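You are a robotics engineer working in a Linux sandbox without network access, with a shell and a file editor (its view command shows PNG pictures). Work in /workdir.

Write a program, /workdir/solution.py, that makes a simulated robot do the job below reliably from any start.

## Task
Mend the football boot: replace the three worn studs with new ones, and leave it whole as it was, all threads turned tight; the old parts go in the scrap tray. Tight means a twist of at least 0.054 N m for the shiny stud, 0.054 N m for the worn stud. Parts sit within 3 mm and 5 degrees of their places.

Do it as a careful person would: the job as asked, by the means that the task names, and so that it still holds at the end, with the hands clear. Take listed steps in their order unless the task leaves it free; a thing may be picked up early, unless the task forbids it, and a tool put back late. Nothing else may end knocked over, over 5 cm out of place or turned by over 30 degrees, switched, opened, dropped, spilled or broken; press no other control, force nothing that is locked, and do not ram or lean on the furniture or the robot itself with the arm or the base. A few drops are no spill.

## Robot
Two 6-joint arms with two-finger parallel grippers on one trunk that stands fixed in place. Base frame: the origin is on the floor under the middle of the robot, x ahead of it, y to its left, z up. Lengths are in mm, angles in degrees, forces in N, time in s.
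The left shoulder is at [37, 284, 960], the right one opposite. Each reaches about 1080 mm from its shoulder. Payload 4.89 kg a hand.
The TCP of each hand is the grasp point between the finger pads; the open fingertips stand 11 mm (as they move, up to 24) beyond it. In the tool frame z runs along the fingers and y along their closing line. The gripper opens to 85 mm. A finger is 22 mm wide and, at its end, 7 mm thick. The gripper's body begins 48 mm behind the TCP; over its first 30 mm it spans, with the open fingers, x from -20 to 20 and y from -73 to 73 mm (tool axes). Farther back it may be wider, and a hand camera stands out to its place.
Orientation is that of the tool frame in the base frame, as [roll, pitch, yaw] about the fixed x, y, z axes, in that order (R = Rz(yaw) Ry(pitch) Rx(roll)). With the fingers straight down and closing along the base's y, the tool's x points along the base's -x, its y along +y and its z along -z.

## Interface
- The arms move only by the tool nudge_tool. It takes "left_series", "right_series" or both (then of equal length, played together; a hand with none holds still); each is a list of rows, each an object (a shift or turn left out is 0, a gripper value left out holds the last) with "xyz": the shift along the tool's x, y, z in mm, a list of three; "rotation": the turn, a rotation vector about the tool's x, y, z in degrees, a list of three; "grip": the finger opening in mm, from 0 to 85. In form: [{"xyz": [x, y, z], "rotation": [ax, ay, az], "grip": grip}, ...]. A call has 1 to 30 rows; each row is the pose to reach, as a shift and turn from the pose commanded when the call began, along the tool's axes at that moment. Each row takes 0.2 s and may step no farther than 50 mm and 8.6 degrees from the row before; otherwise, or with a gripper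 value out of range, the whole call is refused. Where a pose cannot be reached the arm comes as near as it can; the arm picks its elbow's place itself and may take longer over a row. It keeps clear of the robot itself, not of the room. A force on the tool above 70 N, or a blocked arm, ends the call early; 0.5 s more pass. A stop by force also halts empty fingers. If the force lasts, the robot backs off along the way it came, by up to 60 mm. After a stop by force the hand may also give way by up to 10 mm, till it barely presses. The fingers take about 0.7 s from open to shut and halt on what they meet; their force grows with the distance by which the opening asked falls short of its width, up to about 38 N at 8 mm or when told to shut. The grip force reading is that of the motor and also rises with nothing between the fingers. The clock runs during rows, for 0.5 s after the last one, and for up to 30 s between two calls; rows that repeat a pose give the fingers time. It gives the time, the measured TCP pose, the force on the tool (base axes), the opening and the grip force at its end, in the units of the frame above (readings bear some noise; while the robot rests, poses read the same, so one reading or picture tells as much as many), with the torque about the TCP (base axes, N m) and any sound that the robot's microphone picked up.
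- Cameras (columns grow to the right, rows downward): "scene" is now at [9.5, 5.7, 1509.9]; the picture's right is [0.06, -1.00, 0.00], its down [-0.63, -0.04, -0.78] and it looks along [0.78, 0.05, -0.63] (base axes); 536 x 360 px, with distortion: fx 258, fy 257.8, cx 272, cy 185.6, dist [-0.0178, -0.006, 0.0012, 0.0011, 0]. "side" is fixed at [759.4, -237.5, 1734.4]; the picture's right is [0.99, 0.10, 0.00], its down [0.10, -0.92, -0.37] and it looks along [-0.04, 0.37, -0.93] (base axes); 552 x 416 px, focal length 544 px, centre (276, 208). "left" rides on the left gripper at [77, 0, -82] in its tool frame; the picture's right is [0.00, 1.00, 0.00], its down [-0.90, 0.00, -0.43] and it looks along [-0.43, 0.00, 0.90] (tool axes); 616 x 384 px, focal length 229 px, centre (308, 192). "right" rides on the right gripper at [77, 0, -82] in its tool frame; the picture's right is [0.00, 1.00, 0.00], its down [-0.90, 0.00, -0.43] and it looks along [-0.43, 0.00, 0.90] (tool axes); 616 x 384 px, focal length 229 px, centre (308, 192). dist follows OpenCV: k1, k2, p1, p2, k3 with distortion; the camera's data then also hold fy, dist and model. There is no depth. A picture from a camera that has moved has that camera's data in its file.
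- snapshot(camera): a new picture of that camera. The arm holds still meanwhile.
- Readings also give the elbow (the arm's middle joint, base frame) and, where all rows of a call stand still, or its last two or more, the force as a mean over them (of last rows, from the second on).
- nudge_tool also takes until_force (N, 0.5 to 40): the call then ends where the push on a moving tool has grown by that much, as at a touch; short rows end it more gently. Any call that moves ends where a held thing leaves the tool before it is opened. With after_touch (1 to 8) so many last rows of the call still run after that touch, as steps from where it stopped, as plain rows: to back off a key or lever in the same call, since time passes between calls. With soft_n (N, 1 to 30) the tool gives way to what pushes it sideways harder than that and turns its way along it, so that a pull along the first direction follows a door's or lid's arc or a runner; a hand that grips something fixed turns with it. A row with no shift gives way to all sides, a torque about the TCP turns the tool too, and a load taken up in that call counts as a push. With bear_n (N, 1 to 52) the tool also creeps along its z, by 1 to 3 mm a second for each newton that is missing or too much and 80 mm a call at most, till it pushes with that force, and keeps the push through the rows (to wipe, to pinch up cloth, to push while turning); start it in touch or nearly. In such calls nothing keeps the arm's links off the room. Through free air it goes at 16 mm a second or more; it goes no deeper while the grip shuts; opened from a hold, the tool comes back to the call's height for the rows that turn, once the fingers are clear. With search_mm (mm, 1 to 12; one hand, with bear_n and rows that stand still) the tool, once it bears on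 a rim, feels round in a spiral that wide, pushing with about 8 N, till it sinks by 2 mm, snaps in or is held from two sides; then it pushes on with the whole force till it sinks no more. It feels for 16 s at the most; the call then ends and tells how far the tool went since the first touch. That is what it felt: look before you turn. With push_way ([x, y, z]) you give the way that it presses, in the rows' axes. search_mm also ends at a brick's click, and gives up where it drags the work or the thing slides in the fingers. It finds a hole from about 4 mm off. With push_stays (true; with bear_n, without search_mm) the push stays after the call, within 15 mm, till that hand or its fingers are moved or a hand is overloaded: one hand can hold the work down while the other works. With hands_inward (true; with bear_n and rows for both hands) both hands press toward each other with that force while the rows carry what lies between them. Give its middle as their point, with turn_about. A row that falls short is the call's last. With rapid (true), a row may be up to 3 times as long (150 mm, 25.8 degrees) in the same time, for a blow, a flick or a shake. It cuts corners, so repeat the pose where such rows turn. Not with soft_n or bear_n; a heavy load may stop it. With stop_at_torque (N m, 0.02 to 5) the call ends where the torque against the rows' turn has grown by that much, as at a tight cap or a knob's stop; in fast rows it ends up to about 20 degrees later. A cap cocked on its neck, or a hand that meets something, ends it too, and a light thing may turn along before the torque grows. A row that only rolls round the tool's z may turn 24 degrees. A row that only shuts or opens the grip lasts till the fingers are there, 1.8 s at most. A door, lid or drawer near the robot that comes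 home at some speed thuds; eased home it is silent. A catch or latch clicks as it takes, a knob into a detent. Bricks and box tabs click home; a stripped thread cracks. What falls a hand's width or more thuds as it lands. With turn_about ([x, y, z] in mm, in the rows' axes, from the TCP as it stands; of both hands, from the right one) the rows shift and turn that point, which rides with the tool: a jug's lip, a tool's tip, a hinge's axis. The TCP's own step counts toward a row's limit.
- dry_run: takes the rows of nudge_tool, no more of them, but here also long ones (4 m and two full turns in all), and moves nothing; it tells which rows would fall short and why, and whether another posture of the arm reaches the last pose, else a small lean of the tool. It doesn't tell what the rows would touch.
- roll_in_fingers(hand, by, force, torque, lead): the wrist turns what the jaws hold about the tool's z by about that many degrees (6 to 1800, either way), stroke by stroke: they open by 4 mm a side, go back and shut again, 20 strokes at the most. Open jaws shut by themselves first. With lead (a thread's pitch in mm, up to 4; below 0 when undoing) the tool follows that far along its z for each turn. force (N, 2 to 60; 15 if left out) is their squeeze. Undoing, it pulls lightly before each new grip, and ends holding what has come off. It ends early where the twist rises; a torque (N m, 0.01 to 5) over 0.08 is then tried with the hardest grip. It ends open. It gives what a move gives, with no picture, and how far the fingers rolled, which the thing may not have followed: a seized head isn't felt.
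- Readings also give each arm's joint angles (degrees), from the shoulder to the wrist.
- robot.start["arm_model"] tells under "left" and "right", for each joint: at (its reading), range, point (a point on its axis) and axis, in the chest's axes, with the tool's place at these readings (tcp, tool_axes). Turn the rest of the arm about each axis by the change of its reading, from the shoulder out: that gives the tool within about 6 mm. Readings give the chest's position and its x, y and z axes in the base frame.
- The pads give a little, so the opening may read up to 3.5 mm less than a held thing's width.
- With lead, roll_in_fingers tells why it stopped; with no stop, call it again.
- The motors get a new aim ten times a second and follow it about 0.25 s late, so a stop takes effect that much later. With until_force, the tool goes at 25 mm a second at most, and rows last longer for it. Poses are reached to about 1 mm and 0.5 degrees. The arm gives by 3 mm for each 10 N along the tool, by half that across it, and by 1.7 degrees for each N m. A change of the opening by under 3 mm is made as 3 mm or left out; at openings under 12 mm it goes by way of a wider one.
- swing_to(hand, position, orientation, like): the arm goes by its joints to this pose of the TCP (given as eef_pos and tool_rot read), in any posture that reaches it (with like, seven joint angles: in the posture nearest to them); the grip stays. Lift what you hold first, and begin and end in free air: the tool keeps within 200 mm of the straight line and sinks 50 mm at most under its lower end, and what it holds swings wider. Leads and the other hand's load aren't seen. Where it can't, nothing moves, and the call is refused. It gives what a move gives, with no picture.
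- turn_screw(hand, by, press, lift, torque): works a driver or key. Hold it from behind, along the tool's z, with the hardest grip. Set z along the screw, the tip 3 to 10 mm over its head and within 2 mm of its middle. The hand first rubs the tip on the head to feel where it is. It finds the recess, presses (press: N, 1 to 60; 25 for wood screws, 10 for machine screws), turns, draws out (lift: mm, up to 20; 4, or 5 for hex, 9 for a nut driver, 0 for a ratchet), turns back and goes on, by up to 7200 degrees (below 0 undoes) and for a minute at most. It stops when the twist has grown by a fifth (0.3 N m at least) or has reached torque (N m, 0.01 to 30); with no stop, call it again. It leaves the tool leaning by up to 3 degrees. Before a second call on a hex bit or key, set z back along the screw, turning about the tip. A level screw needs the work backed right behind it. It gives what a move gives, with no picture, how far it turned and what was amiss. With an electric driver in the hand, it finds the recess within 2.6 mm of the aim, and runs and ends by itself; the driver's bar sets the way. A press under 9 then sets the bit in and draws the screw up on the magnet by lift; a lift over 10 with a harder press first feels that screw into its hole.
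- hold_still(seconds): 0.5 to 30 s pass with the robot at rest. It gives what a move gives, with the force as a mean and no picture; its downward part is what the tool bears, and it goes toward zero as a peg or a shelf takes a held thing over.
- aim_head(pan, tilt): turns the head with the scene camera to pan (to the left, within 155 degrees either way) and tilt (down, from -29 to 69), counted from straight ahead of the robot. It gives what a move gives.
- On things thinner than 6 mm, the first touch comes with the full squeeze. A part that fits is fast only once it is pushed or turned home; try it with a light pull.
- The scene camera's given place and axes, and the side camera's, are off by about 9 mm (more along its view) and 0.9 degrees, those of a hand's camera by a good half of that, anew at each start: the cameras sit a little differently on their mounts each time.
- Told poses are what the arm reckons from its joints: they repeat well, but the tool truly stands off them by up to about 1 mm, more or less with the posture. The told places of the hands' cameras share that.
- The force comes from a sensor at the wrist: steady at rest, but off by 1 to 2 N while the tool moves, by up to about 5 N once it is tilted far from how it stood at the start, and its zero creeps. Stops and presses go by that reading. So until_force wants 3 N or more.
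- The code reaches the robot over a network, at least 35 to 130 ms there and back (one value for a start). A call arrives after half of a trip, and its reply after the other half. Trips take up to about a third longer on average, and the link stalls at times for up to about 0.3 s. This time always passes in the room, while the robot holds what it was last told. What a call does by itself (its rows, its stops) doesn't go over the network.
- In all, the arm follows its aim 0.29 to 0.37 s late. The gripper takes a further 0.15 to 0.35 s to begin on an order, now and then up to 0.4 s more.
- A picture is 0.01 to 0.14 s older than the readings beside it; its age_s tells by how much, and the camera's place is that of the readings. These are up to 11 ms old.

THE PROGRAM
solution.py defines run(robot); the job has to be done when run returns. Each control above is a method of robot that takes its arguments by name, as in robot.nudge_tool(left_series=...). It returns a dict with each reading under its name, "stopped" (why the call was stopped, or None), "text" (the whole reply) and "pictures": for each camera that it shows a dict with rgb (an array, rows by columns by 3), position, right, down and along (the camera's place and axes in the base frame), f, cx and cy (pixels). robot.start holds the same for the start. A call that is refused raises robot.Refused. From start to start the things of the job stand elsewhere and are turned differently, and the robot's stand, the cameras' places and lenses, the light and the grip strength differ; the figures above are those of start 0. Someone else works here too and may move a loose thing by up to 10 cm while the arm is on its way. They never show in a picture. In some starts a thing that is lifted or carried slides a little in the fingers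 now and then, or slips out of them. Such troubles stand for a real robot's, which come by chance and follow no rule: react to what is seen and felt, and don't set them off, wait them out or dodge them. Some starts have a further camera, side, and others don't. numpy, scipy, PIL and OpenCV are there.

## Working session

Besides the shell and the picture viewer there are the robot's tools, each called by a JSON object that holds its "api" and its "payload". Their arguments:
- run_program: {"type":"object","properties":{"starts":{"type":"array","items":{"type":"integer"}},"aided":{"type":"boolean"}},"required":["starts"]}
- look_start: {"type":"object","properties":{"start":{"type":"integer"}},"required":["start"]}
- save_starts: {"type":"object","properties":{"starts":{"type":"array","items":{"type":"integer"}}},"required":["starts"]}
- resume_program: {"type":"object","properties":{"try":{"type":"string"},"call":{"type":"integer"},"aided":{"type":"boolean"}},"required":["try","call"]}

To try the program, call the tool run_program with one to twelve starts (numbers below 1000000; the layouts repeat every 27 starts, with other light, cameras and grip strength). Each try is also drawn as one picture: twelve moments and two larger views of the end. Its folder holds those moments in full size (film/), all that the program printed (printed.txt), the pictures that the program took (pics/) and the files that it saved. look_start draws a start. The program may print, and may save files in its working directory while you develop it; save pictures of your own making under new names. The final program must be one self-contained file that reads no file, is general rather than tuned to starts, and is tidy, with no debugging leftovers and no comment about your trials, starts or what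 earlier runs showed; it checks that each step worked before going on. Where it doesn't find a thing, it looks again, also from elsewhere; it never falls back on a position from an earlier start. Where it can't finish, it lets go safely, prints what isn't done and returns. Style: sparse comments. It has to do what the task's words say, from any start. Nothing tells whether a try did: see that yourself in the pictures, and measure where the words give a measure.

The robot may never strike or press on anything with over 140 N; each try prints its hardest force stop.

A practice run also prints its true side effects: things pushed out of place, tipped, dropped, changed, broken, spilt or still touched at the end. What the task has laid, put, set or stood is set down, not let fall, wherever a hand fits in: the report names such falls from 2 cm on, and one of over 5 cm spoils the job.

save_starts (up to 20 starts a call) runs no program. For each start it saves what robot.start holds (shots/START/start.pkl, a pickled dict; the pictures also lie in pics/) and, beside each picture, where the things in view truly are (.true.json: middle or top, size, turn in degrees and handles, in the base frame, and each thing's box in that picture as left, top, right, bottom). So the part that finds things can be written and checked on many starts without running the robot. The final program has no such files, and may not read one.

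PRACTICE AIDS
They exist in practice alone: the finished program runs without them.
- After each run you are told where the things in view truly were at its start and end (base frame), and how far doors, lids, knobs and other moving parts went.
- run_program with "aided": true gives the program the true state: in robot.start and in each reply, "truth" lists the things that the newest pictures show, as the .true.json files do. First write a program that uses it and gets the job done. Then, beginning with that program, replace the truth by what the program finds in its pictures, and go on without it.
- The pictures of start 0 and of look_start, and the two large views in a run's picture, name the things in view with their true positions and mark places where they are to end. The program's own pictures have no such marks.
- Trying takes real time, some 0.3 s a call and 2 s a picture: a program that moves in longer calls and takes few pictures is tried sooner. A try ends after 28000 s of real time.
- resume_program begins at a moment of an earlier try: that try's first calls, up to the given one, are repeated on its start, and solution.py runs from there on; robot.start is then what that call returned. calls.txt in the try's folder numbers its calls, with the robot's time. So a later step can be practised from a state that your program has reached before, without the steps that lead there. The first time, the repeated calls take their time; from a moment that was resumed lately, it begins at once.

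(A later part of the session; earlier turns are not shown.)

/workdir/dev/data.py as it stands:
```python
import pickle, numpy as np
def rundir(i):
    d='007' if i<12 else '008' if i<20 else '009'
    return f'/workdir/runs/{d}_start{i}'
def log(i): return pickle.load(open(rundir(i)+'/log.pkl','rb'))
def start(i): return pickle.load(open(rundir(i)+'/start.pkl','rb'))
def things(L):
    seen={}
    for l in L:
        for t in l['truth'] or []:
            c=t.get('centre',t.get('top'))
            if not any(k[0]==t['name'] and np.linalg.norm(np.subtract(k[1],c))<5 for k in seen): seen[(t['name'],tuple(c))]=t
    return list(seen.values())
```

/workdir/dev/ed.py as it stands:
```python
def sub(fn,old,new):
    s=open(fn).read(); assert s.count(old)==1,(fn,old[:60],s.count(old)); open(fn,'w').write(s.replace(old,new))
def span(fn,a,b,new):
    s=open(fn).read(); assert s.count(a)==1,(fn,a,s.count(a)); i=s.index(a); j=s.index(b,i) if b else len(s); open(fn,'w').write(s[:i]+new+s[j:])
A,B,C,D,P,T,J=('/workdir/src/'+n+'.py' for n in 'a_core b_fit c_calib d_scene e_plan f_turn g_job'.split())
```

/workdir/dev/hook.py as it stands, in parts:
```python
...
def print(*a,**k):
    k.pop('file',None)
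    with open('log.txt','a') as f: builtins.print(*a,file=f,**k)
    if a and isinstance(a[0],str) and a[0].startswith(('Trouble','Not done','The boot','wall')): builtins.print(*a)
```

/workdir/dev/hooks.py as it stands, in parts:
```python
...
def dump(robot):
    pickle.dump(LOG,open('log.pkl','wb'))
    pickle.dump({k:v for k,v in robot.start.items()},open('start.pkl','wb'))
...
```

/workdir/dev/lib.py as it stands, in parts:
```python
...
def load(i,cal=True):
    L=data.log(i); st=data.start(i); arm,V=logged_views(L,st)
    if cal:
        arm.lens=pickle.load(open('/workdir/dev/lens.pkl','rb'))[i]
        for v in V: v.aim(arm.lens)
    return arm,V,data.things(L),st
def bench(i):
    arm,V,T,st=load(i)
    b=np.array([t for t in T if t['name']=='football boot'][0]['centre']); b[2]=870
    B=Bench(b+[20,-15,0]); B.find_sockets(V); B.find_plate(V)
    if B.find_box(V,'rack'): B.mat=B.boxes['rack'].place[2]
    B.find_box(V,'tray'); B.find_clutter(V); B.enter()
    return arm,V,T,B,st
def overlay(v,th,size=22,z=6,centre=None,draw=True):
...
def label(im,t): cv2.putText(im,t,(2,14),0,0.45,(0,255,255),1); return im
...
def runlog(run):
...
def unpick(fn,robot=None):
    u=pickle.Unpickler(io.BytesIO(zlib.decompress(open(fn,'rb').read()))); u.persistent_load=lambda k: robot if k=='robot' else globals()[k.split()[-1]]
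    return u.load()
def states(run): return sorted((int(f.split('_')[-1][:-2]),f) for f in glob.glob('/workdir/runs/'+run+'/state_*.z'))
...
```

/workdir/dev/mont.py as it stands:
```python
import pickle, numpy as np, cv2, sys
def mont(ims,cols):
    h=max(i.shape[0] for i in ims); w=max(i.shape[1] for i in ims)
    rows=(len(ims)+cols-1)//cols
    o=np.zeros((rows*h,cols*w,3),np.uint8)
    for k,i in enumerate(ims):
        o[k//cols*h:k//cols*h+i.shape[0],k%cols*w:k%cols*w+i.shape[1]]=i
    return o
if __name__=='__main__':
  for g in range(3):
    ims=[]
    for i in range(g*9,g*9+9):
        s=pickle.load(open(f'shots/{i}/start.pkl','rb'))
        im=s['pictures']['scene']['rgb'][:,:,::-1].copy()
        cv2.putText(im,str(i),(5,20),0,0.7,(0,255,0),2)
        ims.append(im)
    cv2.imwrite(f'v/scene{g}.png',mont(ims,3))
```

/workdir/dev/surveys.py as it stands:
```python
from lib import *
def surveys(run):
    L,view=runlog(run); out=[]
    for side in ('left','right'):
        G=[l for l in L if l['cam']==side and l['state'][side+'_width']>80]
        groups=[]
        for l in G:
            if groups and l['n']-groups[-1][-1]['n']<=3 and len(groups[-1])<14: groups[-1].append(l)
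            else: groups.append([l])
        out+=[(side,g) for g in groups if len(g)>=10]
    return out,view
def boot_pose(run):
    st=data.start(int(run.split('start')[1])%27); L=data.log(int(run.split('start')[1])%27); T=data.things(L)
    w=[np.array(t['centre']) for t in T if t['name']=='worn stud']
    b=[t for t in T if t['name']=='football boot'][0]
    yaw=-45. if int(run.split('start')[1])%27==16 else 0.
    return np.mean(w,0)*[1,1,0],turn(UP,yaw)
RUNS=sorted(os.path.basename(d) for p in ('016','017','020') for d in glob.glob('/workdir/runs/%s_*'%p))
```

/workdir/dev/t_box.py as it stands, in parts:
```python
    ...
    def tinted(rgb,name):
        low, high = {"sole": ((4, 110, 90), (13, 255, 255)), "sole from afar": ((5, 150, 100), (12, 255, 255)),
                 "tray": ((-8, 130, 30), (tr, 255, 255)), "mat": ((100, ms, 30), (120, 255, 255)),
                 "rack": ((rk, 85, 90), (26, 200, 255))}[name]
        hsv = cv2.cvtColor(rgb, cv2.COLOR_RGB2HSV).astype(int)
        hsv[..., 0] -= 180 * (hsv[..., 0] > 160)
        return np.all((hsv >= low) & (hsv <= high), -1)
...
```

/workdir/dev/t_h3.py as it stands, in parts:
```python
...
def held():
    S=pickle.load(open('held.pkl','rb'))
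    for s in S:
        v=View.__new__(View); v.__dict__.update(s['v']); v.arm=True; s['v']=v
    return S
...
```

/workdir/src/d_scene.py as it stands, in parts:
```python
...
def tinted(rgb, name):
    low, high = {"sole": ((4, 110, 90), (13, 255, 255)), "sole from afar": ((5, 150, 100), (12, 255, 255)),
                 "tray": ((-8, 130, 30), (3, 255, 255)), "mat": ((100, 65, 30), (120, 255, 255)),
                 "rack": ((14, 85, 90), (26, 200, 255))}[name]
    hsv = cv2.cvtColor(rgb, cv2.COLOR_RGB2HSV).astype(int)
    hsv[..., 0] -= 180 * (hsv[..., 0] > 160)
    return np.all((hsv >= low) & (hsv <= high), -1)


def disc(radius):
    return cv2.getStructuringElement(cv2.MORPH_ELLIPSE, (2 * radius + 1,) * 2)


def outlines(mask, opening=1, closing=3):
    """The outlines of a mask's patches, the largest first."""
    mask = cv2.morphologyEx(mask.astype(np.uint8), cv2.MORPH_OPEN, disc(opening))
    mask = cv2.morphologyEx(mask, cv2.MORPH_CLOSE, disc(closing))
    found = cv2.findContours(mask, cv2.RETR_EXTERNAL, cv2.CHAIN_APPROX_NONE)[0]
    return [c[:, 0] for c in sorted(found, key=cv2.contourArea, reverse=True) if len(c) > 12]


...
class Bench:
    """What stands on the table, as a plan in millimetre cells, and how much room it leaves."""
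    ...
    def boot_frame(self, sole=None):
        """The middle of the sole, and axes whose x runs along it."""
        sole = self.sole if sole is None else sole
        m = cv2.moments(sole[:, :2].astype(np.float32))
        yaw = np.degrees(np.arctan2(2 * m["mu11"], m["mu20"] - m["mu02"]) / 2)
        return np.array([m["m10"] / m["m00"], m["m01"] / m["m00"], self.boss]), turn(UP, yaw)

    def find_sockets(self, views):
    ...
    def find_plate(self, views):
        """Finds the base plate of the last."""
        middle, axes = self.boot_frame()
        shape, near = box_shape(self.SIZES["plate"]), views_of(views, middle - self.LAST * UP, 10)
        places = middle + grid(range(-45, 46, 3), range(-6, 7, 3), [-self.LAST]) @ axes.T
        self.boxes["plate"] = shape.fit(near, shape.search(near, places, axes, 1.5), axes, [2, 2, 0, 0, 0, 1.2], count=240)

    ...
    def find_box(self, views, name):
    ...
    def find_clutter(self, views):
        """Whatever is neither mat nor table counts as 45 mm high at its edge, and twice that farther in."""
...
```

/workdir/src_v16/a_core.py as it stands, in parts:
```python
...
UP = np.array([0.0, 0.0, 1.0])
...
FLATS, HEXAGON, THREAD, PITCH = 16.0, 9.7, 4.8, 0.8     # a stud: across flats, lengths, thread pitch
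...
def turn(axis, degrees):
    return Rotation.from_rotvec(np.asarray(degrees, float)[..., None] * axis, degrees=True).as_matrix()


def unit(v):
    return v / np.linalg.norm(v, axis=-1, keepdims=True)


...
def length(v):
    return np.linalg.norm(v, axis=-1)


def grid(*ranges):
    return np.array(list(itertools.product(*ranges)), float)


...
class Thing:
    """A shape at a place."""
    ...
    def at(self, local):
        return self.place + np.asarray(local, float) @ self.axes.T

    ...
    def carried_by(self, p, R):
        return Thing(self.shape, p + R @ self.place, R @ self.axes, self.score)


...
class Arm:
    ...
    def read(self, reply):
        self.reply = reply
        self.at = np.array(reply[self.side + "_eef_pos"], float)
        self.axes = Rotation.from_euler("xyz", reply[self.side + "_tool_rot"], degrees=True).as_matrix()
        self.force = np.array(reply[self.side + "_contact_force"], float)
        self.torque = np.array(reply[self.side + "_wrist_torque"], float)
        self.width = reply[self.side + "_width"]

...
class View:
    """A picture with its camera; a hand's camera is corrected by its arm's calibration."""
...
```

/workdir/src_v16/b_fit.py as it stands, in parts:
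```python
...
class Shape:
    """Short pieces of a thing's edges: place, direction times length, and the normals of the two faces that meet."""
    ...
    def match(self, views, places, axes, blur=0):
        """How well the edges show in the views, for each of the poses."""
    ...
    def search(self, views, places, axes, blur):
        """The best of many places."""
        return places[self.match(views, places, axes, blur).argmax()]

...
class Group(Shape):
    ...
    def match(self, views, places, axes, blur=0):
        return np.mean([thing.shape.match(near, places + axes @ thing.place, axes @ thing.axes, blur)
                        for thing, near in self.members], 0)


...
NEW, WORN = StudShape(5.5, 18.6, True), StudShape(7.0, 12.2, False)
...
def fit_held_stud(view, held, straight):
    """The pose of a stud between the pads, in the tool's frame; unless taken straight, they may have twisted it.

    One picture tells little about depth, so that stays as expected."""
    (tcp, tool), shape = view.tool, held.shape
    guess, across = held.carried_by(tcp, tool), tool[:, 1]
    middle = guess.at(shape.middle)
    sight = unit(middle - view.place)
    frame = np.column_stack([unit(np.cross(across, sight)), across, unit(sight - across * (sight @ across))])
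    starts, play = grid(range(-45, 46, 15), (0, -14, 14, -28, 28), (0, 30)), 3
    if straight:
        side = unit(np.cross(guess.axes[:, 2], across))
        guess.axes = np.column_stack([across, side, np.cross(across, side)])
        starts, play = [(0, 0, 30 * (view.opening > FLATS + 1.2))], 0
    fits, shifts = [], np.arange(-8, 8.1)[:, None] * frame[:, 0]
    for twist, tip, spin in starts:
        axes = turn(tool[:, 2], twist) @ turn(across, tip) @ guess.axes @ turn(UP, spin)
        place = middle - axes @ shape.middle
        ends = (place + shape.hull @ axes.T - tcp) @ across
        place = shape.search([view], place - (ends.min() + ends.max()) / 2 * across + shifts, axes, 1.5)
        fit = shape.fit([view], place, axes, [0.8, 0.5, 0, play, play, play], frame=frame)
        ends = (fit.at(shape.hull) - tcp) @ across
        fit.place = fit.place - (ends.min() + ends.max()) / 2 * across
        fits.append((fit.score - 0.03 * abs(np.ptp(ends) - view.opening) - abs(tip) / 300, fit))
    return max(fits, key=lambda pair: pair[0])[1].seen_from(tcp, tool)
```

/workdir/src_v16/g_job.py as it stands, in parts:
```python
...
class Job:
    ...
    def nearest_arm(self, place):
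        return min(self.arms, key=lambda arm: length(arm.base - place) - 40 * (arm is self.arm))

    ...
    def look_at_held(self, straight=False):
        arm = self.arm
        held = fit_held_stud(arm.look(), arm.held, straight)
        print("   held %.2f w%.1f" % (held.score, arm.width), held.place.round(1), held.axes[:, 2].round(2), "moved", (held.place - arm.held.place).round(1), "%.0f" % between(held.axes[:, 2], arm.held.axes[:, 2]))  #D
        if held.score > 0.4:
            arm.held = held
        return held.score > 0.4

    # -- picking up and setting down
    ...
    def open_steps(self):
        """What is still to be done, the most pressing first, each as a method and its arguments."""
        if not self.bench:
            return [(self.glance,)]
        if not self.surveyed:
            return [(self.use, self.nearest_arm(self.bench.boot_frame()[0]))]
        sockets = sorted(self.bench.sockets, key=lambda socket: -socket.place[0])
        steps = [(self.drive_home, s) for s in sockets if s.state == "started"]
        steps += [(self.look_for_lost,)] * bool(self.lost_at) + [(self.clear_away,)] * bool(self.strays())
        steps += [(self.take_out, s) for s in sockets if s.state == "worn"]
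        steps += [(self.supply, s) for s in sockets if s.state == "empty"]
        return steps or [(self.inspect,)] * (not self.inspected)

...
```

```bash
cd /workdir/dev; cat > e2.py <<'EOF'
from ed import *
sub(D,'"tray": ((-8, 130, 30), (3, 255, 255)), "mat": ((100, 65, 30), (120, 255, 255)),','"tray": ((-8, 130, 30), (4, 255, 255)), "mat": ((100, 55, 30), (120, 255, 255)),')
sub(D,'"rack": ((14, 85, 90), (26, 200, 255))','"rack": ((12, 85, 90), (26, 200, 255))')
sub(J,'''            return [(self.use, self.nearest_arm(self.bench.boot_frame()[0]))]
''','''            nearest = self.nearest_arm(self.bench.boot_frame()[0])
            return [(self.use, arm) for arm in sorted(self.arms, key=lambda arm: arm is not nearest)]
''')
EOF
python e2.py; cat > t_marg.py <<'EOF'
from surveys import *
import re
txt={r:open('/workdir/runs/%s/%s'%(r,'printed.txt' if r<'017' else 'log.txt')).read() for r in RUNS}
def stat(name,pat):
    v=sorted((float(x),r) for r,t in txt.items() for x in re.findall(pat,t)); print(name,len(v),[(a,b[9:]) for a,b in v[:8]],'median',v[len(v)//2][0])
stat('track',r'track \d+ (\S+)')
stat('held',r'held (\S+) w')
stat('stud in',r'track.*\n   stud in: (\S+) True.*\n(?=strokes|   track|survey|   loose worn)')
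stat('chosen',r'loose new \w+ \[.*?\] t\d+ (\S+);.*\n(?:.*true err.*\n)?(?=pick|   track)')
r=[]
for run in RUNS:
    im=cv2.imread('/workdir/runs/%s/pics/001_scene.png'%run)[:,:,::-1]; b=cv2.blur(im,(3,3))
    o=max(outlines(tinted(b,'sole from afar'),1,2),key=cv2.contourArea); m=np.zeros(im.shape[:2],np.uint8); cv2.fillPoly(m,[o],1)
    hsv=cv2.cvtColor(b,cv2.COLOR_RGB2HSV_FULL).astype(float); hsv[...,0]*=180/256
    import json; c=json.load(open('/workdir/runs/%s/pics/001_scene.json'%run))
    r.append([*np.median(hsv[cv2.erode(m,disc(2))>0],0),m.sum(),txt[run].count('glance')])
r=np.array(r); print(r.min(0),r.mean(0),r.max(0),r.std(0))
EOF
OMP_NUM_THREADS=1 python t_marg.py
```

```text
track 474 [(0.58, '209'), (0.59, '209'), (0.62, '203'), (0.62, '204'), (0.63, '211'), (0.65, '36'), (0.65, '123'), (0.65, '126')] median 0.83
held 235 [(0.42, '136'), (0.44, '126'), (0.45, '68'), (0.45, '209'), (0.46, '48'), (0.47, '133'), (0.49, '30'), (0.49, '134')] median 0.93
stud in 216 [(0.73, '203'), (0.74, '68'), (0.75, '30'), (0.76, '207'), (0.79, '132'), (0.8, '209'), (0.81, '30'), (0.81, '201')] median 0.98
chosen 241 [(0.67, '202'), (0.71, '34'), (0.71, '114'), (0.76, '37'), (0.77, '134'), (0.79, '44'), (0.79, '50'), (0.79, '132')] median 1.05
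[  7.03 180.   149.   561.     1.  ] [  7.97 195.58 188.49 812.56   1.  ] [   8.44  204.    242.   1074.      1.  ] [  0.37   5.63  23.45 156.96   0.  ]
```

```bash
cd /workdir; for f in runs/016_*/printed.txt runs/017_*/log.txt runs/020_*/log.txt; do grep -A3 -E "held 0\.[0-5]" $f | grep -E "held|insert|Trouble" | sed "s#^#$(echo $f | cut -d/ -f2 | cut -c10-) #"; done | cut -c1-150; grep -B4 -A6 "sits badly" runs/017_start133/log.txt runs/016_*/printed.txt | cut -c1-190
```

```text
30    held 0.49 w18.4 [ 0.1 -0.  27.9] [-0.5   0.   -0.87] moved [ 0.7 -0.4  0.5] 0
30 insert [0. 0. 0.] True [0.3 0.2 0.2] sweep 80 lean 30 [ 3.9  2.2 -2. ]
36    held 0.52 w18.3 [-6.9 -0.  22.6] [-0.57  0.   -0.82] moved [-6.7  0.  -4.9] 0
36 Trouble: a new stud sits badly in the fingers
37    held 0.59 w18.4 [-1.4 -0.  26.6] [-0.5  -0.   -0.87] moved [ 0.5 -0.1  0.4] 0
37 insert [0. 0. 0.] True [ 0.5  0.3 -0.3] sweep 80 lean 30 [-0.5 -1.1  0.2]
37    held 0.53 w18.4 [-0.7 -0.  26.4] [-0.5   0.   -0.87] moved [-0.3 -0.1 -0.3] 0
37 insert [0. 0. 0.] True [-0.3  0.5  0.4] sweep 80 lean 30 [-1.1 -1.2  0.3]
48    held 0.46 w18.3 [-7.  -0.  22.5] [-0.6  0.  -0.8] moved [-6.3 -0.5 -4.9] 0
48 Trouble: a new stud sits badly in the fingers
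68    held 0.52 w18.4 [ 0.1 -0.  27.4] [-0.62 -0.   -0.79] moved [-0.2 -0.6 -0.2] 0
68 insert [0. 0. 0.] True [ 0.6 -0.2  1. ] sweep 80 lean 38 [-0.8 -0.5 -0.9]
68    held 0.59 w18.4 [-2.  -0.  26.1] [-0.44  0.   -0.9 ] moved [ 0.5 -0.3  0.4] 0
68 insert [0. 0. 0.] True [0.  0.4 1.2] sweep 80 lean 26 [-1.   1.5 -0.1]
68    held 0.45 w18.4 [-1.3  0.  26.7] [-0.5  -0.   -0.87] moved [-0.2 -0.8 -0.1] 0
68 insert [0. 0. 0.] True [0.5 0.5 1.8] sweep 80 lean 30 [0.2 2.  0.2]
123    held 0.55 w18.3 [-2.1  0.  24.9] [-0.5  -0.   -0.87] moved [-2.5 -0.1 -2.1] 0
123 insert [0. 0. 0.] True [-0.4  0.7  1.2] sweep 80 lean 30 [-0.6  1.1  0.5]
126    held 0.44 w18.4 [-1.1  0.  26.4] [-0.55 -0.   -0.83] moved [-0.5 -0.3 -0.4] 0
126 insert [0. 0. 0.] True [-0.1 -0.1  0.7] sweep 80 lean 34 [-1.8  0.7  1.8]
129    held 0.51 w18.5 [-0.5  0.  26.4] [-0.56 -0.   -0.83] moved [-0.5  0.3 -0.4] 0
129 insert [0. 0. 0.] True [-0.8 -1.2  0.9] sweep 80 lean 34 [-3.  -3.9 -0.5]
133    held 0.47 w18.4 [-4.2 -0.  22.7] [-0.67 -0.   -0.74] moved [-7.1  0.  -5.4] 0
133 Trouble: a new stud sits badly in the fingers
134    held 0.49 w18.4 [-0.5 -0.  27.3] [-0.59  0.   -0.81] moved [-0.6  0.2 -0.5] 0
134 insert [0. 0. 0.] True [0.  0.6 0.8] sweep 80 lean 36 [ 0.3 -0.3  1.1]
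136    held 0.56 w18.3 [ 0.  -0.  26.7] [-0.58 -0.   -0.81] moved [ 0.2 -0.5  0.2] 0
136 insert [0. 0. 0.] True [0.5 0.9 0.4] sweep 80 lean 36 [-0.2  2.9  0. ]
136    held 0.42 w18.3 [ 1.1 -0.  28. ] [-0.58 -0.   -0.82] moved [ 0.7 -0.   0.5] 0
136 insert [0. 0. 0.] True [ 0.2 -0.1  0.6] sweep 80 lean 35 [-0.9 -0.9 -1.4]
203    held 0.59 w18.5 [-2.5  0.  26.2] [-0.47  0.   -0.88] moved [-0.3 -0.1 -0.3] 0
203 insert [0. 0. 0.] True [ 0.4 -0.5  1.1] sweep 80 lean 28 [-0.3 -0.2  0.1]
206    held 0.54 w18.4 [-0.5 -0.  26.8] [-0.55 -0.   -0.83] moved [0.6 0.1 0.5] 0
206 insert [0. 0. 0.] True [ 0.1 -0.1  2.1] sweep 80 lean 33 [ 0.5 -0.5  0.4]
207    held 0.52 w18.5 [-1.2  0.  26.7] [-0.51 -0.   -0.86] moved [ 0.2 -0.6  0.2] 0
207 insert [0. 0. 0.] True [ 0.7 -0.1  0.6] sweep 80 lean 30 [ 1.2 -1.2 -0.4]
207    held 0.56 w18.5 [-1.7 -0.  26.2] [-0.5  -0.   -0.87] moved [ 0.1 -0.2  0.1] 0
207 insert [0. 0. 0.] True [0.4 0.5 0.8] sweep 80 lean 30 [ 1.1  2.4 -0.4]
207    held 0.59 w18.5 [-1.6 -0.  26.2] [-0.5  -0.   -0.87] moved [0.1 0.1 0.1] 0
207 insert [0. 0. 0.] True [0.5 0.3 0.9] sweep 80 lean 30 [0.4 0.  0.6]
209    held 0.58 w18.4 [-1.3  0.  26.5] [-0.5  -0.   -0.87] moved [0.6 0.3 0.5] 0
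209 insert [0. 0. 0.] True [-0.   0.6 -0.6] sweep 80 lean 30 [1.5 1.3 0.7]
209    held 0.45 w18.4 [ 1.5 -0.  29. ] [-0.61  0.   -0.79] moved [ 1.9 -0.2  1.5] 0
209 insert [0. 0. 0.] True [ 1.   0.2 -2.2] sweep 80 lean 38 [ 4.  -0.8 -1.8]
210    held 0.57 w18.5 [-0.3  0.  27.4] [-0.56  0.   -0.83] moved [0.2 0.1 0.2] 0
210 insert [0. 0. 0.] True [ 0.  -0.1  0.9] sweep 80 lean 34 [ 1.3  0.7 -0.7]
210    held 0.50 w18.5 [ 0.8 -0.  27.6] [-0.62  0.   -0.79] moved [ 0.5 -0.   0.4] 0
210 insert [0. 0. 0.] True [-0.4 -0.1  1.3] sweep 80 lean 38 [ 1.8  0.8 -0.6]
211    held 0.58 w18.4 [-0.9  0.  26.8] [-0.57  0.   -0.82] moved [-1.1  0.9 -0.9] 0
211 insert [0. 0. 0.] True [-0.3 -0.4  1.1] sweep 80 lean 35 [ 2.3 -1.9  0.7]
runs/017_start133/log.txt-   track 4 0.80 [-0.5  0.7] 0.1
runs/017_start133/log.txt-   stud in: 0.15 True [-0.9  2.5 -3.8] flat 4
runs/017_start133/log.txt-pick [694.7 221.4 749.9] merit 4.8 lean 48 open 29 short -0.5 True [0.2 1.6 0.9]
runs/017_start133/log.txt-   held 0.47 w18.4 [-4.2 -0.  22.7] [-0.67 -0.   -0.74] moved [-7.1  0.  -5.4] 0
runs/017_start133/log.txt:Trouble: a new stud sits badly in the fingers
runs/017_start133/log.txt-set down True -0.8 [691.9 226.  767.4]
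runs/017_start133/log.txt-== [519] t=1149.4 use
runs/017_start133/log.txt-   track 4 0.79 [0.1 0.2] -0.3
runs/017_start133/log.txt-survey left 14 [-2.4 -1.  -2.9 -0.1  0.1 -0.3] boss 902.0 mat 741.2 {'plate': array([795., 118.]), 'rack': array([819.,  -3.]), 'tray': array([818., 256.])} [('e', 
runs/017_start133/log.txt-== [548] t=1190.6 supply [832. 145.]
runs/017_start133/log.txt-   loose new table [698.5 214.3 750.2] t90 1.05;
--
runs/016_start36/printed.txt-   stud in: 0.20 True [ 0.6 -2.6 -2.6] flat 13
runs/016_start36/printed.txt-pick [677.7 -99.7 749.1] merit 5.9 lean 60 open 29 short -0.8 True [-1.  -0.8  1. ]
runs/016_start36/printed.txt-   held 0.52 w18.3 [-6.9 -0.  22.6] [-0.57  0.   -0.82] moved [-6.7  0.  -4.9] 0
runs/016_start36/printed.txt-      true centre err (tool) [-6.5 -0.5 -4.5] tilt 4 mine 0
runs/016_start36/printed.txt:Trouble: a new stud sits badly in the fingers
runs/016_start36/printed.txt-set down True -0.9 [700.  133.4 769.5]
runs/016_start36/printed.txt-== [381] t=798.5 use
runs/016_start36/printed.txt-   track 3 0.90 [-1.3  0.4] 0.0
runs/016_start36/printed.txt-survey right 12 [ 0.4  6.8  8.6  0.4 -0.1  0.5] boss 901.9 mat 741.1 {'plate': array([794.,  12.]), 'rack': array([ 817., -106.]), 'tray': array([842., 154.])} [
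runs/016_start36/printed.txt-== [406] t=838.2 supply [889. -14.]
runs/016_start36/printed.txt-   loose new table [705.1 124.5 748.8] t90 0.98;
--
runs/016_start48/printed.txt-   stud in: 0.17 True [-3.4  0.2 -0.8] flat -5
runs/016_start48/printed.txt-pick [695.2 217.9 749.4] merit 5.7 lean 60 open 29 short -0.1 True [-1.8  1.1 -0.7]
runs/016_start48/printed.txt-   held 0.46 w18.3 [-7.  -0.  22.5] [-0.6  0.  -0.8] moved [-6.3 -0.5 -4.9] 0
runs/016_start48/printed.txt-      true centre err (tool) [-7.2  0.2 -4.3] tilt 7 mine 0
runs/016_start48/printed.txt:Trouble: a new stud sits badly in the fingers
runs/016_start48/printed.txt-set down True -0.4 [694.4 220.7 769.3]
runs/016_start48/printed.txt-== [398] t=900.6 use
runs/016_start48/printed.txt-   track 3 0.77 [-0.5 -0.1] -0.1
runs/016_start48/printed.txt-survey left 14 [ 5.4  1.5 -2.1 -0.2 -0.1 -0.3] boss 901.7 mat 740.9 {'plate': array([796., 116.]), 'rack': array([818.,  -5.]), 'tray': array([858., 258.])} [('e
runs/016_start48/printed.txt-== [427] t=941.1 supply [831. 144.]
runs/016_start48/printed.txt-   loose new table [699.2 212.8 749.4] t93 1.07;
```

```bash
cd /workdir/dev; cat t_h6.py; grep -n "held" ../runs/016_start36/printed.txt | head -20
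```

```text
from lib import *
for k in (43,31,28,35,40,41):
    run='015_start%d'%k; L,view=runlog(run); lines=open('/workdir/runs/'+run+'/printed.txt').read().split('\n')
    held=[(j,l) for j,l in enumerate(lines) if l.startswith('   held')]
    snaps=[l for l in L if l['cam']!='scene' and l['state'][l['cam']+'_width']<25.2 and l['state'][l['cam']+'_finger_force']>10 and any(t['name'].startswith('shiny') and length(np.array(t['centre'])-l['state'][l['cam']+'_eef_pos'])<45 for t in tstuds(l))]
    for (j,line),l in zip(held,snaps):
        v=view(l); tcp,tool=v.tool
        if tcp[2]>900: continue
        a=[np.array(x.split(),float) for x in re.findall(r'\[(.*?)\]',line)]
        t=min(tstuds(l),key=lambda t:length(t['centre']-tcp)); z=turn(UP,12)@unit(a[1]); x=unit(np.cross(UP,z))
        f=fit_held_stud(v,Thing(NEW,a[0]-a[2],np.c_[x,np.cross(z,x),z]),False)
        e=lambda p,z:(tcp+tool@(p+7*z)-t['centre'])
        print(k,'tilt',t['tilt'],'old',e(a[0],a[1]).round(1),'%.0f'%between(tool@unit(a[1]),UP),line[8:12],'new',e(f.place,f.axes[:,2]).round(1),'%.0f %.2f'%(between(tool@f.axes[:,2],UP),f.score),'diff %.0f'%between(f.axes[:,2],unit(a[1])))
52:   held 1.07 w22.3 [ 4.2  5.8 16.5] [-0.66 -0.75  0.07] moved [ 0.1 -0.9  0.1] 4
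61:   held 0.52 w18.3 [-6.9 -0.  22.6] [-0.57  0.   -0.82] moved [-6.7  0.  -4.9] 0
74:   held 0.74 w18.3 [ 1.2 -0.  27.8] [-0.62  0.   -0.79] moved [0.6 0.8 0.5] 0
92:   held 1.34 w20.0 [-2.8 -1.1 18.3] [ 0.97  0.23 -0.  ] moved [-1.5 -0.  -0.7] 4
101:   held 0.88 w18.3 [-1.6 -0.  25.9] [-0.5  -0.   -0.87] moved [-0.5 -0.7 -0.4] 0
128:   held 1.07 w22.9 [-2.5  6.7 19.3] [ 0.52 -0.85 -0.1 ] moved [0.1 0.2 0.1] 4
137:   held 1.11 w18.3 [ 0.3 -0.  26.6] [ 0.61 -0.   -0.79] moved [-0.7 -0.3 -0.5] 0
```

```bash
cd /workdir/dev; cat > t_h7.py <<'EOF'
from surveys import *
D=[]
for run in RUNS:
    L,view=runlog(run); t=open('/workdir/runs/%s/%s'%(run,'printed.txt' if run<'017' else 'log.txt')).read()
    steps=re.split(r'^== \[(\d+)\]',t,flags=re.M)[1:]
    ns=[int(x) for x in steps[::2]]+[10**6]
    for k,body in enumerate(steps[1::2]):
        if 'supply' in body.split('\n')[0] and ('insert' in body or 'sits badly' in body):
            line=[l for l in body.split('\n') if l.startswith('   held')][0]
            l=[l for l in L if ns[k]<l['n']<=ns[k+1]][-1]; v=view(l); v=copy.copy(v); v.arm=True
            a=[np.array(x.split(),float) for x in re.findall(r'\[(.*?)\]',line)]
            z=unit(a[1]); x=unit(np.cross([0,1,0],z))
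            first=re.findall(r'insert \[.*?\] \w+ \[(.*?)\]',body)
            D.append(dict(run=run,view=v,prior=(a[0]-a[2],np.c_[x,np.cross(z,x),z]),fit=a[0],good=len(first)==1,n=len(first),score=float(line.split()[1])))
pickle.dump([{**d,'view':d['view'].__dict__} for d in D],open('/tmp/held.pkl','wb')); print(len(D),sum(d['good'] for d in D))
for d in D:
    m=(d['fit']-d['prior'][0])
    if not d['good'] or abs(m[0])>1.6: print(d['run'],d['n'],d['score'],m)
EOF
OMP_NUM_THREADS=1 python t_h7.py
```

```text
111 104
016_start34 4 0.79 [ 0.8 -0.1  0.6]
016_start36 0 0.52 [-6.7  0.  -4.9]
016_start44 2 1.0 [-1.9 -0.1 -1.4]
016_start48 0 0.46 [-6.3 -0.5 -4.9]
016_start49 1 0.67 [-1.7 -0.1 -1.5]
017_start114 1 0.6 [ 2.8 -0.2  2.2]
017_start123 1 0.55 [-2.5 -0.1 -2.1]
017_start132 5 0.65 [ 0.2 -0.5  0.1]
017_start133 0 0.47 [-7.1  0.  -5.4]
020_start206 2 0.54 [0.6 0.1 0.5]
020_start209 1 0.45 [ 1.9 -0.2  1.5]
020_start210 1 1.0 [-2.   0.5 -1.5]
```

```bash
cd /workdir/dev; cat > t_h8.py <<'EOF'
from lib import *
D=pickle.load(open('/tmp/held.pkl','rb'))
for d in D:
    v=View.__new__(View); v.__dict__.update(d['view']); d['view']=v
if __name__=='__main__':
  ims=[]
  for d in D:
    m=(d['fit']-d['prior'][0])
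    if not d['good'] or abs(m[0])>1.6:
        v=d['view']; f=fit_held_stud(v,Thing(NEW,*d['prior']),True); th=f.carried_by(*v.tool); c=Thing(NEW,*d['prior']).carried_by(*v.tool).at(NEW.middle)
        ims+=[label(overlay(v,th,26,5,c,False),d['run'][4:]+' n%d'%d['n']),label(overlay(v,th,26,5,c),'%.2f %.1f'%(f.score,m[0]))]
  cv2.imwrite('/workdir/v/m.png',mont(ims,6))
EOF
OMP_NUM_THREADS=1 python t_h8.py; grep -B6 -A8 "insert \[ *-\?[1-9]" ../runs/017_start132/log.txt | cut -c1-170 | head -40
```

```text
pick [675.7 -89.  749.2] merit 7.3 lean 60 open 29 short 0.4 True [-1.   0.7 -0.4]
   held 0.65 w18.5 [-1.1  0.  27. ] [-0.5   0.   -0.87] moved [ 0.2 -0.5  0.1] 0
insert [0. 0. 0.] True [-0.1  0.3  2.2] sweep 80 lean 30 [-1.1  0.7 -0.9]
   pull 2.0: 0.2
   pull 3.5: 0.6
   pull 5.0: 0.5
insert [-3. -2.  0.] True [ 1.  -0.6  1.3] sweep 80 lean 30 [-0.4  0.3 -0.6]
   pull 2.0: 0.2
   pull 3.5: 0.4
   pull 5.0: 0.4
insert [3. 2. 0.] True [-0.2  0.5  1.5] sweep 80 lean 30 [-0.7  0.   0.1]
   pull 2.0: 0.2
   pull 3.5: 0.3
   pull 5.0: 0.2
insert [-0. -3.  0.] True [ 0.  -0.3  1.4] sweep 80 lean 30 [-0.6  0.4 -0.3]
   pull 2.0: 0.1
   pull 3.5: 0.3
   pull 5.0: -0.1
insert [0. 3. 0.] True [ 0.5 -2.   0.8] sweep 80 lean 30 [-1.5 -3.6 -0.2]
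```

View /workdir/v/m.png

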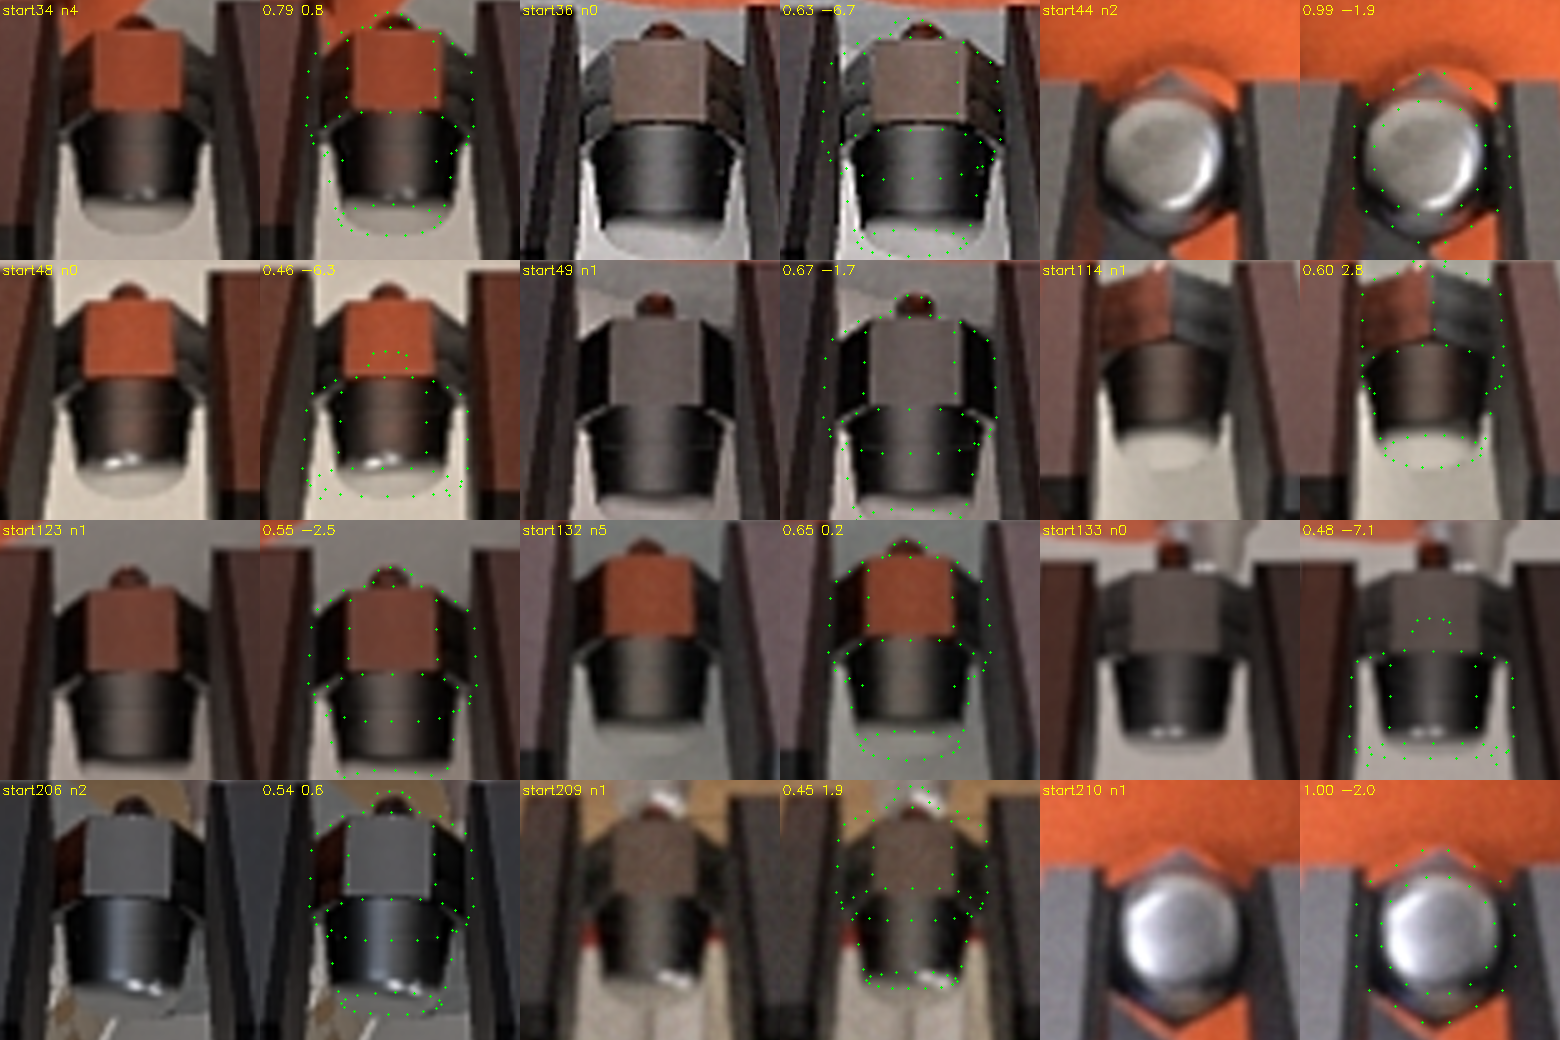

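```bash
cd /workdir/dev; cat > t_h9.py <<'EOF'
from t_h8 import *
def cands(d):
    view=d['view']; held=Thing(NEW,*d['prior'])
    (tcp, tool), shape = view.tool, held.shape
    guess, across = held.carried_by(tcp, tool), tool[:, 1]
    middle = guess.at(shape.middle); sight = unit(middle - view.place)
    frame = np.column_stack([unit(np.cross(across, sight)), across, unit(sight - across * (sight @ across))])
    side = unit(np.cross(guess.axes[:, 2], across))
    axes = np.column_stack([across, side, np.cross(across, side)])@turn(UP,30 * (view.opening > FLATS + 1.2))
    place = middle - axes @ shape.middle; ends = (place + shape.hull @ axes.T - tcp) @ across; place=place - (ends.min() + ends.max()) / 2 * across
    s=np.arange(-12,12.1,0.25); y=np.arange(-1.5,1.6,0.25)
    P=place+grid(s,y)@frame[:,:2].T
    out={}
    for b in (0,0.7,1.5):
        out['all',b]=NEW.match([view],P,axes,b).reshape(len(s),-1); out['edge',b]=Shape.match(NEW,[view],P,axes,b).reshape(len(s),-1)
    return s,out
R=[cands(d) for d in D]; s=R[0][0]
for key in R[0][1]:
  for prof,name in ((lambda m:m.max(1),'maxy'),(lambda m:m[:,6],'y0')):
    pr=np.array([prof(r[1][key]) for r in R]); near=np.abs(s)<=4
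    best=s[near][pr[:,near].argmax(1)]; margin=pr[:,near].max(1)-pr[:,np.abs(s)>5].max(1)
    print(key,name,'best sd %.2f max %.1f'%(best.std(),np.abs(best).max()),'margin',np.percentile(margin,[0,2,10,50]),'score',np.percentile(pr[:,near].max(1),[0,2,10,50]))
EOF
OMP_NUM_THREADS=1 python t_h9.py
```

```text
('all', 0) maxy best sd 0.90 max 3.5 margin [0.02 0.05 0.11 0.31] score [0.41 0.44 0.53 0.68]
('all', 0) y0 best sd 0.89 max 3.5 margin [-0.04  0.05  0.16  0.33] score [0.35 0.4  0.44 0.64]
('edge', 0) maxy best sd 0.92 max 3.5 margin [0.03 0.07 0.13 0.3 ] score [0.37 0.39 0.47 0.63]
('edge', 0) y0 best sd 0.89 max 3.5 margin [-0.01  0.02  0.17  0.32] score [0.29 0.35 0.39 0.58]
('all', 0.7) maxy best sd 0.87 max 3.5 margin [0.02 0.04 0.07 0.25] score [0.36 0.39 0.46 0.59]
('all', 0.7) y0 best sd 0.86 max 3.5 margin [-0.06  0.06  0.13  0.27] score [0.29 0.36 0.41 0.55]
('edge', 0.7) maxy best sd 0.88 max 3.5 margin [0.05 0.06 0.1  0.24] score [0.32 0.33 0.41 0.53]
('edge', 0.7) y0 best sd 0.87 max 3.5 margin [-0.06  0.03  0.14  0.27] score [0.24 0.31 0.35 0.49]
('all', 1.5) maxy best sd 0.85 max 3.8 margin [-0.07 -0.02  0.01  0.15] score [0.25 0.27 0.33 0.42]
('all', 1.5) y0 best sd 0.84 max 3.5 margin [-0.04 -0.01  0.05  0.16] score [0.25 0.26 0.31 0.4 ]
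('edge', 1.5) maxy best sd 0.85 max 3.8 margin [-0.01  0.01  0.03  0.13] score [0.2  0.23 0.28 0.37]
('edge', 1.5) y0 best sd 0.85 max 3.5 margin [-0.03  0.02  0.07  0.14] score [0.2  0.22 0.26 0.34]
```

```bash
cd /workdir/dev; OMP_NUM_THREADS=1 python t_h6.py > /tmp/h6_old.txt; cat > e3.py <<'EOF'
from ed import *
sub(B,'''    starts, play = grid(range(-45, 46, 15), (0, -14, 14, -28, 28), (0, 30)), 3
''','''    starts, play, blurs = grid(range(-45, 46, 15), (0, -14, 14, -28, 28), (0, 30)), 3, (1.5, 0.7, 0.7, 0, 0, 0)
''')
sub(B,'''        starts, play = [(0, 0, 30 * (view.opening > FLATS + 1.2))], 0
    fits, shifts = [], np.arange(-8, 8.1)[:, None] * frame[:, 0]
''','''        starts, play, blurs = [(0, 0, 30 * (view.opening > FLATS + 1.2))], 0, (0.7, 0, 0)
    fits, shifts = [], grid(np.arange(-8, 8.1, 0.5), (-1, 0, 1)) @ frame[:, :2].T
''')
sub(B,'''        place = shape.search([view], place - (ends.min() + ends.max()) / 2 * across + shifts, axes, 1.5)
        fit = shape.fit([view], place, axes, [0.8, 0.5, 0, play, play, play], frame=frame)
''','''        places = place - (ends.min() + ends.max()) / 2 * across + shifts
        place = places[np.argmax(shape.match([view], places, axes, blurs[0]) - length(shifts) / 80)]
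        fit = shape.fit([view], place, axes, [0.8, 0.5, 0, play, play, play], blurs, frame=frame)
''')
sub(J,'''        if held.score > 0.4:
            arm.held = held
        return held.score > 0.4
''','''        seen = held.score > (0.3 if straight else 0.4)
        if seen:
            arm.held = held
        return seen
''')
EOF
python e3.py; OMP_NUM_THREADS=1 python t_h6.py > /tmp/h6_new.txt; paste <(sed 's/.*new/old:/' /tmp/h6_old.txt) <(sed 's/old.*new/ new:/' /tmp/h6_new.txt)
cat > t_h10.py <<'EOF'
from t_h8 import *
E=[]
for d in D:
    v=d['view']; p,ax=d['prior']; f0=fit_held_stud(v,Thing(NEW,p,ax),True)
    g=Thing(NEW,p,ax).carried_by(*v.tool); sight=unit(g.at(NEW.middle)-v.place)@v.tool[1]; up=unit(np.cross([0,1,0],sight))
    E.append([(f0.place-p)@up,f0.score]+[length(fit_held_stud(v,Thing(NEW,f0.place+s*up,ax),True).place-f0.place) for s in(-6,-3,3,6)])
E=np.array(E); print(np.percentile(E,[0,5,50,95,100],axis=0)); print((E[:,2:]>1.5).sum(0))
EOF
OMP_NUM_THREADS=1 python t_h10.py
```

```text
old: [-0.1  0.6  0.2] 103 1.26 diff 7	43 tilt 102  new: [-0.1  0.6  0.2] 103 1.26 diff 7
old: [ 0.1 -0.7  1.2] 93 1.28 diff 0	43 tilt 94  new: [ 0.1 -0.7  1.2] 93 1.28 diff 0
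old: [-1.   0.5  0.1] 90 0.83 diff 4	43 tilt 94  new: [-1.   0.5  0.1] 90 0.83 diff 4
old: [-0.3 -0.9  0.2] 94 1.15 diff 1	31 tilt 92  new: [-0.3 -0.9  0.2] 94 1.15 diff 1
old: [-0.1  0.1  1.1] 87 1.16 diff 7	31 tilt 91  new: [-0.1  0.1  1.1] 87 1.16 diff 7
old: [-1.5 -1.  -0.3] 96 1.27 diff 0	31 tilt 92  new: [-1.4 -1.  -0.3] 96 1.26 diff 0
old: [-0.7 -0.8  0.6] 93 1.19 diff 2	28 tilt 91  new: [-0.7 -0.8  0.6] 93 1.19 diff 2
old: [ 0.5 -0.2 -0.4] 96 1.12 diff 8	28 tilt 91  new: [ 0.4 -0.1 -0.3] 95 1.12 diff 7
old: [-0.6 -0.9  1.4] 95 1.06 diff 7	28 tilt 94  new: [-0.5 -0.9  1.4] 94 1.05 diff 7
old: [ 1.4  0.1 -1.4] 94 1.34 diff 3	35 tilt 90  new: [ 1.3  0.1 -1.3] 93 1.34 diff 4
old: [0.2 2.2 0.3] 84 0.96 diff 6	35 tilt 90  new: [0.3 2.4 0.3] 85 0.95 diff 5
old: [-0.6  0.3  0.6] 97 0.78 diff 7	35 tilt 90  new: [-0.6  0.3  0.7] 96 0.78 diff 6
old: [-0.3 -0.6  0.6] 67 0.96 diff 4	40 tilt 68  new: [-0.3 -0.7  0.7] 66 0.96 diff 4
old: [-0.9 -0.1 -1. ] 93 0.86 diff 3	40 tilt 90  new: [-0.9 -0.2 -1.1] 93 0.86 diff 3
old: [ 0.9 -0.3 -0.8] 87 1.12 diff 11	41 tilt 90  new: [ 0.9 -0.3 -0.8] 87 1.12 diff 11
old: [-0.5  0.7 -1.9] 91 1.29 diff 8	41 tilt 93  new: [-0.5  0.7 -1.9] 90 1.30 diff 8
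old: [-0.8 -0.8 -0.4] 116 1.37 diff 5	41 tilt 113  new: [-0.8 -0.8 -0.4] 116 1.37 diff 5
[[-3.36  0.41  0.11  0.01  0.01  0.12]
 [-1.47  0.5   0.22  0.05  0.04  0.2 ]
 [ 0.1   0.7   0.28  0.07  0.08  0.29]
 [ 1.1   1.1   0.51  0.11  0.15  0.37]
 [ 3.55  1.26  9.03  8.43  0.47  0.65]]
[5 1 0 0]
```

```bash
cd /workdir/dev; cat > t_ev.py <<'EOF'
from surveys import *
for run in sorted(os.path.basename(d) for p in ('015','016','017','020') for d in glob.glob('/workdir/runs/%s_*'%p)):
    f='/workdir/runs/%s/'%run; t=open(f+('log.txt' if os.path.exists(f+'log.txt') else 'printed.txt')).read()
    p,R=boot_pose(run); lay=int(run.split('start')[1])%27
    known=[np.array(x['centre']) for x in data.things(data.log(lay)) if x['name']=='shiny stud' and x['centre'][2]<800]
    ev=[]
    for l in t.split('\n'):
        if l.startswith('set down'): known.append(np.array(re.search(r'\[(.*?)\]',l)[1].split(),float))
        if 'slipped' in l: ev.append('SLIP')
        if l.startswith('   loose'):
            for kind,sup,pos,sc in re.findall(r'(\w+) (\w+) \[(.*?)\] t\d+ (\S+);',l):
                q=np.array(pos.split(),float)
                if float(sc)>0.78 and sup!='tray' and all(length((q-k)[:2])>28 for k in known):
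                    known.append(q); ev.append('%s %s %s'%(kind,sup,((q-p)@R)[:2].round()))
    if ev: print(run,ev)
EOF
OMP_NUM_THREADS=1 python t_ev.py; cat t_map.py
```

```text
015_start31 ['SLIP', 'new table [-101. -112.]']
015_start35 ['SLIP', 'new table [-199.  -32.]']
015_start41 ['SLIP', 'new boot [ 79. -22.]', 'SLIP', 'SLIP', 'SLIP', 'SLIP', 'SLIP', 'SLIP', 'SLIP', 'SLIP', 'new boot [-65. -10.]']
015_start43 ['new table [128. -88.]']
016_start47 ['SLIP', 'new table [-158. -151.]']
016_start48 ['new table [130. -79.]']
017_start113 ['SLIP', 'new table [-131. -139.]', 'SLIP', 'new table [-159. -155.]']
020_start209 ['SLIP', 'new table [-122.  141.]', 'SLIP', 'new rack [ -51. -118.]']
from lib import *
i=int(sys.argv[1]); B=load_bench('benches/%d.pkl'%i); B.loose=[]; st=data.start(i); arms=[Arm(FakeRobot(st),s) for s in('left','right')]
for a in arms: a.width=28
rng=np.random.default_rng(i); B.enter(); sup=B.supports(); im=np.zeros((700,700,3),np.uint8)
for k,c in zip(('table','plate','rack','tray'),((90,50,20),(70,70,70),(60,120,150),(40,40,150))): im[sup[k][1]]=c
im[B.blocks['clutter'][0]<=0]=(0,60,60); cv2.polylines(im,[B.cells(B.sole)],True,(0,128,255))
mid,ax=B.boot_frame(); n=0; t0=time.time(); R=[]
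while time.time()-t0<float(sys.argv[2]):
    p=mid+ax@[rng.uniform(-165,165),rng.uniform(-105,105),0]; x,y=B.cells(p)
    name=[k for k in('table','plate') if sup[k][1][y,x]]
    B.loose=[]; B.enter(); d=B.blocks['boot'][0][y,x]
    if not name or d<-22 or d>45: continue
    z=sup[name[0]][0]; a=turn(UP,rng.uniform(0,360))@turn([0,1,0],90); s=Thing(NEW,np.r_[p[:2],z+8]-a@NEW.middle,a,1)
    if B.room(s.at(NEW.hull),('boot','bosses','worn','sound')).min()<-0.6: continue
    s=B.lying(s,name[0],z); B.loose=[s]; B.enter(s)
    ok=any(Planner(B,a).grasps(s,False) for a in sorted(arms,key=lambda a:length(a.base-p)))
    B.enter(); see=max(Planner(B,a).viewpoint(s.middle+8*UP,150,[],0)[0] is not None for a in arms)
    cv2.circle(im,(x,y),4,(0,255,0) if ok else (0,0,255),-1 if see else 1); R.append((d,ok,see))
R=np.array(R)
for lo in range(-22,45,8):
    m=(R[:,0]>=lo)&(R[:,0]<lo+8); print(lo,m.sum(),R[m,1:].sum(0))
cv2.imwrite('/workdir/v/map%d.png'%i,im[120:580,100:600])
```

```bash
cd /workdir/dev; (OMP_NUM_THREADS=1 timeout 500 python fake.py 0 16 2>&1 | tail -6 | cut -c1-200) ; cat > t_first.py <<'EOF'
from surveys import *
# the whole first survey again, on recorded pictures
for run in RUNS[int(sys.argv[1])::2]:
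    S,view=surveys(run); side,g=min(S,key=lambda s:s[1][0]['n']); V=[view(l) for l in g]; p,R=boot_pose(run)
    B=Bench(np.r_[p[:2]+[10,-12],890.])
    try:
        B.find_sockets(V); B.find_plate(V); ok=[B.find_box(V,n) is not None for n in('rack','tray')]; B.find_clutter(V)
        B0=unpick(states(run)[2][1]).bench
        print(run,len(B.sockets),'%.1f'%max(min(length(s.place-t.place) for t in B0.sockets) for s in B.sockets),'plate %.1f'%length(B.boxes['plate'].place-B0.boxes['plate'].place),ok,flush=True)
    except Trouble as t: print(run,'FAIL',t)
EOF
(OMP_NUM_THREADS=1 python t_first.py 0 > /tmp/f0.txt & OMP_NUM_THREADS=1 python t_first.py 1 > /tmp/f1.txt; wait); cat /tmp/f0.txt /tmp/f1.txt
```

```text
0 ([], 1394) supply 6 [] arms lllllr sw ['104', '340', '336', '104', '340', '340'] 46s
16 ([], 970) supply 6 [] arms rrrrrr sw ['340', '336', '340', '340', '336', '340'] 28s
016_start30 6 0.9 plate 0.8 [True, True]
016_start36 6 0.5 plate 0.4 [True, True]
016_start44 6 0.8 plate 0.6 [True, True]
016_start47 6 0.4 plate 0.3 [True, True]
016_start49 6 0.9 plate 0.2 [True, True]
016_start67 6 0.4 plate 0.2 [True, True]
017_start113 6 0.7 plate 0.3 [True, True]
017_start119 6 0.6 plate 0.3 [True, True]
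017_start123 6 0.7 plate 0.4 [True, True]
017_start126 6 1.0 plate 0.5 [True, True]
017_start132 6 0.5 plate 0.4 [True, True]
017_start134 6 0.4 plate 0.1 [True, True]
020_start200 6 0.4 plate 0.1 [True, True]
020_start202 6 1.1 plate 0.2 [True, True]
020_start204 6 0.5 plate 0.4 [True, True]
020_start206 6 0.6 plate 0.5 [True, True]
020_start208 6 0.5 plate 0.4 [True, True]
020_start210 6 0.5 plate 0.1 [True, True]
016_start34 6 0.5 plate 0.4 [True, True]
016_start37 6 0.3 plate 0.3 [True, True]
016_start46 6 0.8 plate 0.3 [True, True]
016_start48 6 0.9 plate 0.3 [True, True]
016_start50 6 0.4 plate 0.3 [True, True]
016_start68 6 0.6 plate 0.8 [True, True]
017_start114 6 0.4 plate 0.4 [True, True]
017_start120 6 0.8 plate 0.4 [True, True]
017_start124 6 0.7 plate 0.4 [True, True]
017_start129 6 0.7 plate 0.3 [True, True]
017_start133 6 1.0 plate 0.6 [True, True]
017_start136 6 1.2 plate 1.2 [True, True]
020_start201 6 0.5 plate 0.2 [True, True]
020_start203 6 0.4 plate 0.2 [True, True]
020_start205 6 1.4 plate 0.6 [True, True]
020_start207 6 0.5 plate 0.2 [True, True]
020_start209 6 0.3 plate 0.1 [True, True]
020_start211 6 0.8 plate 0.1 [True, True]
```

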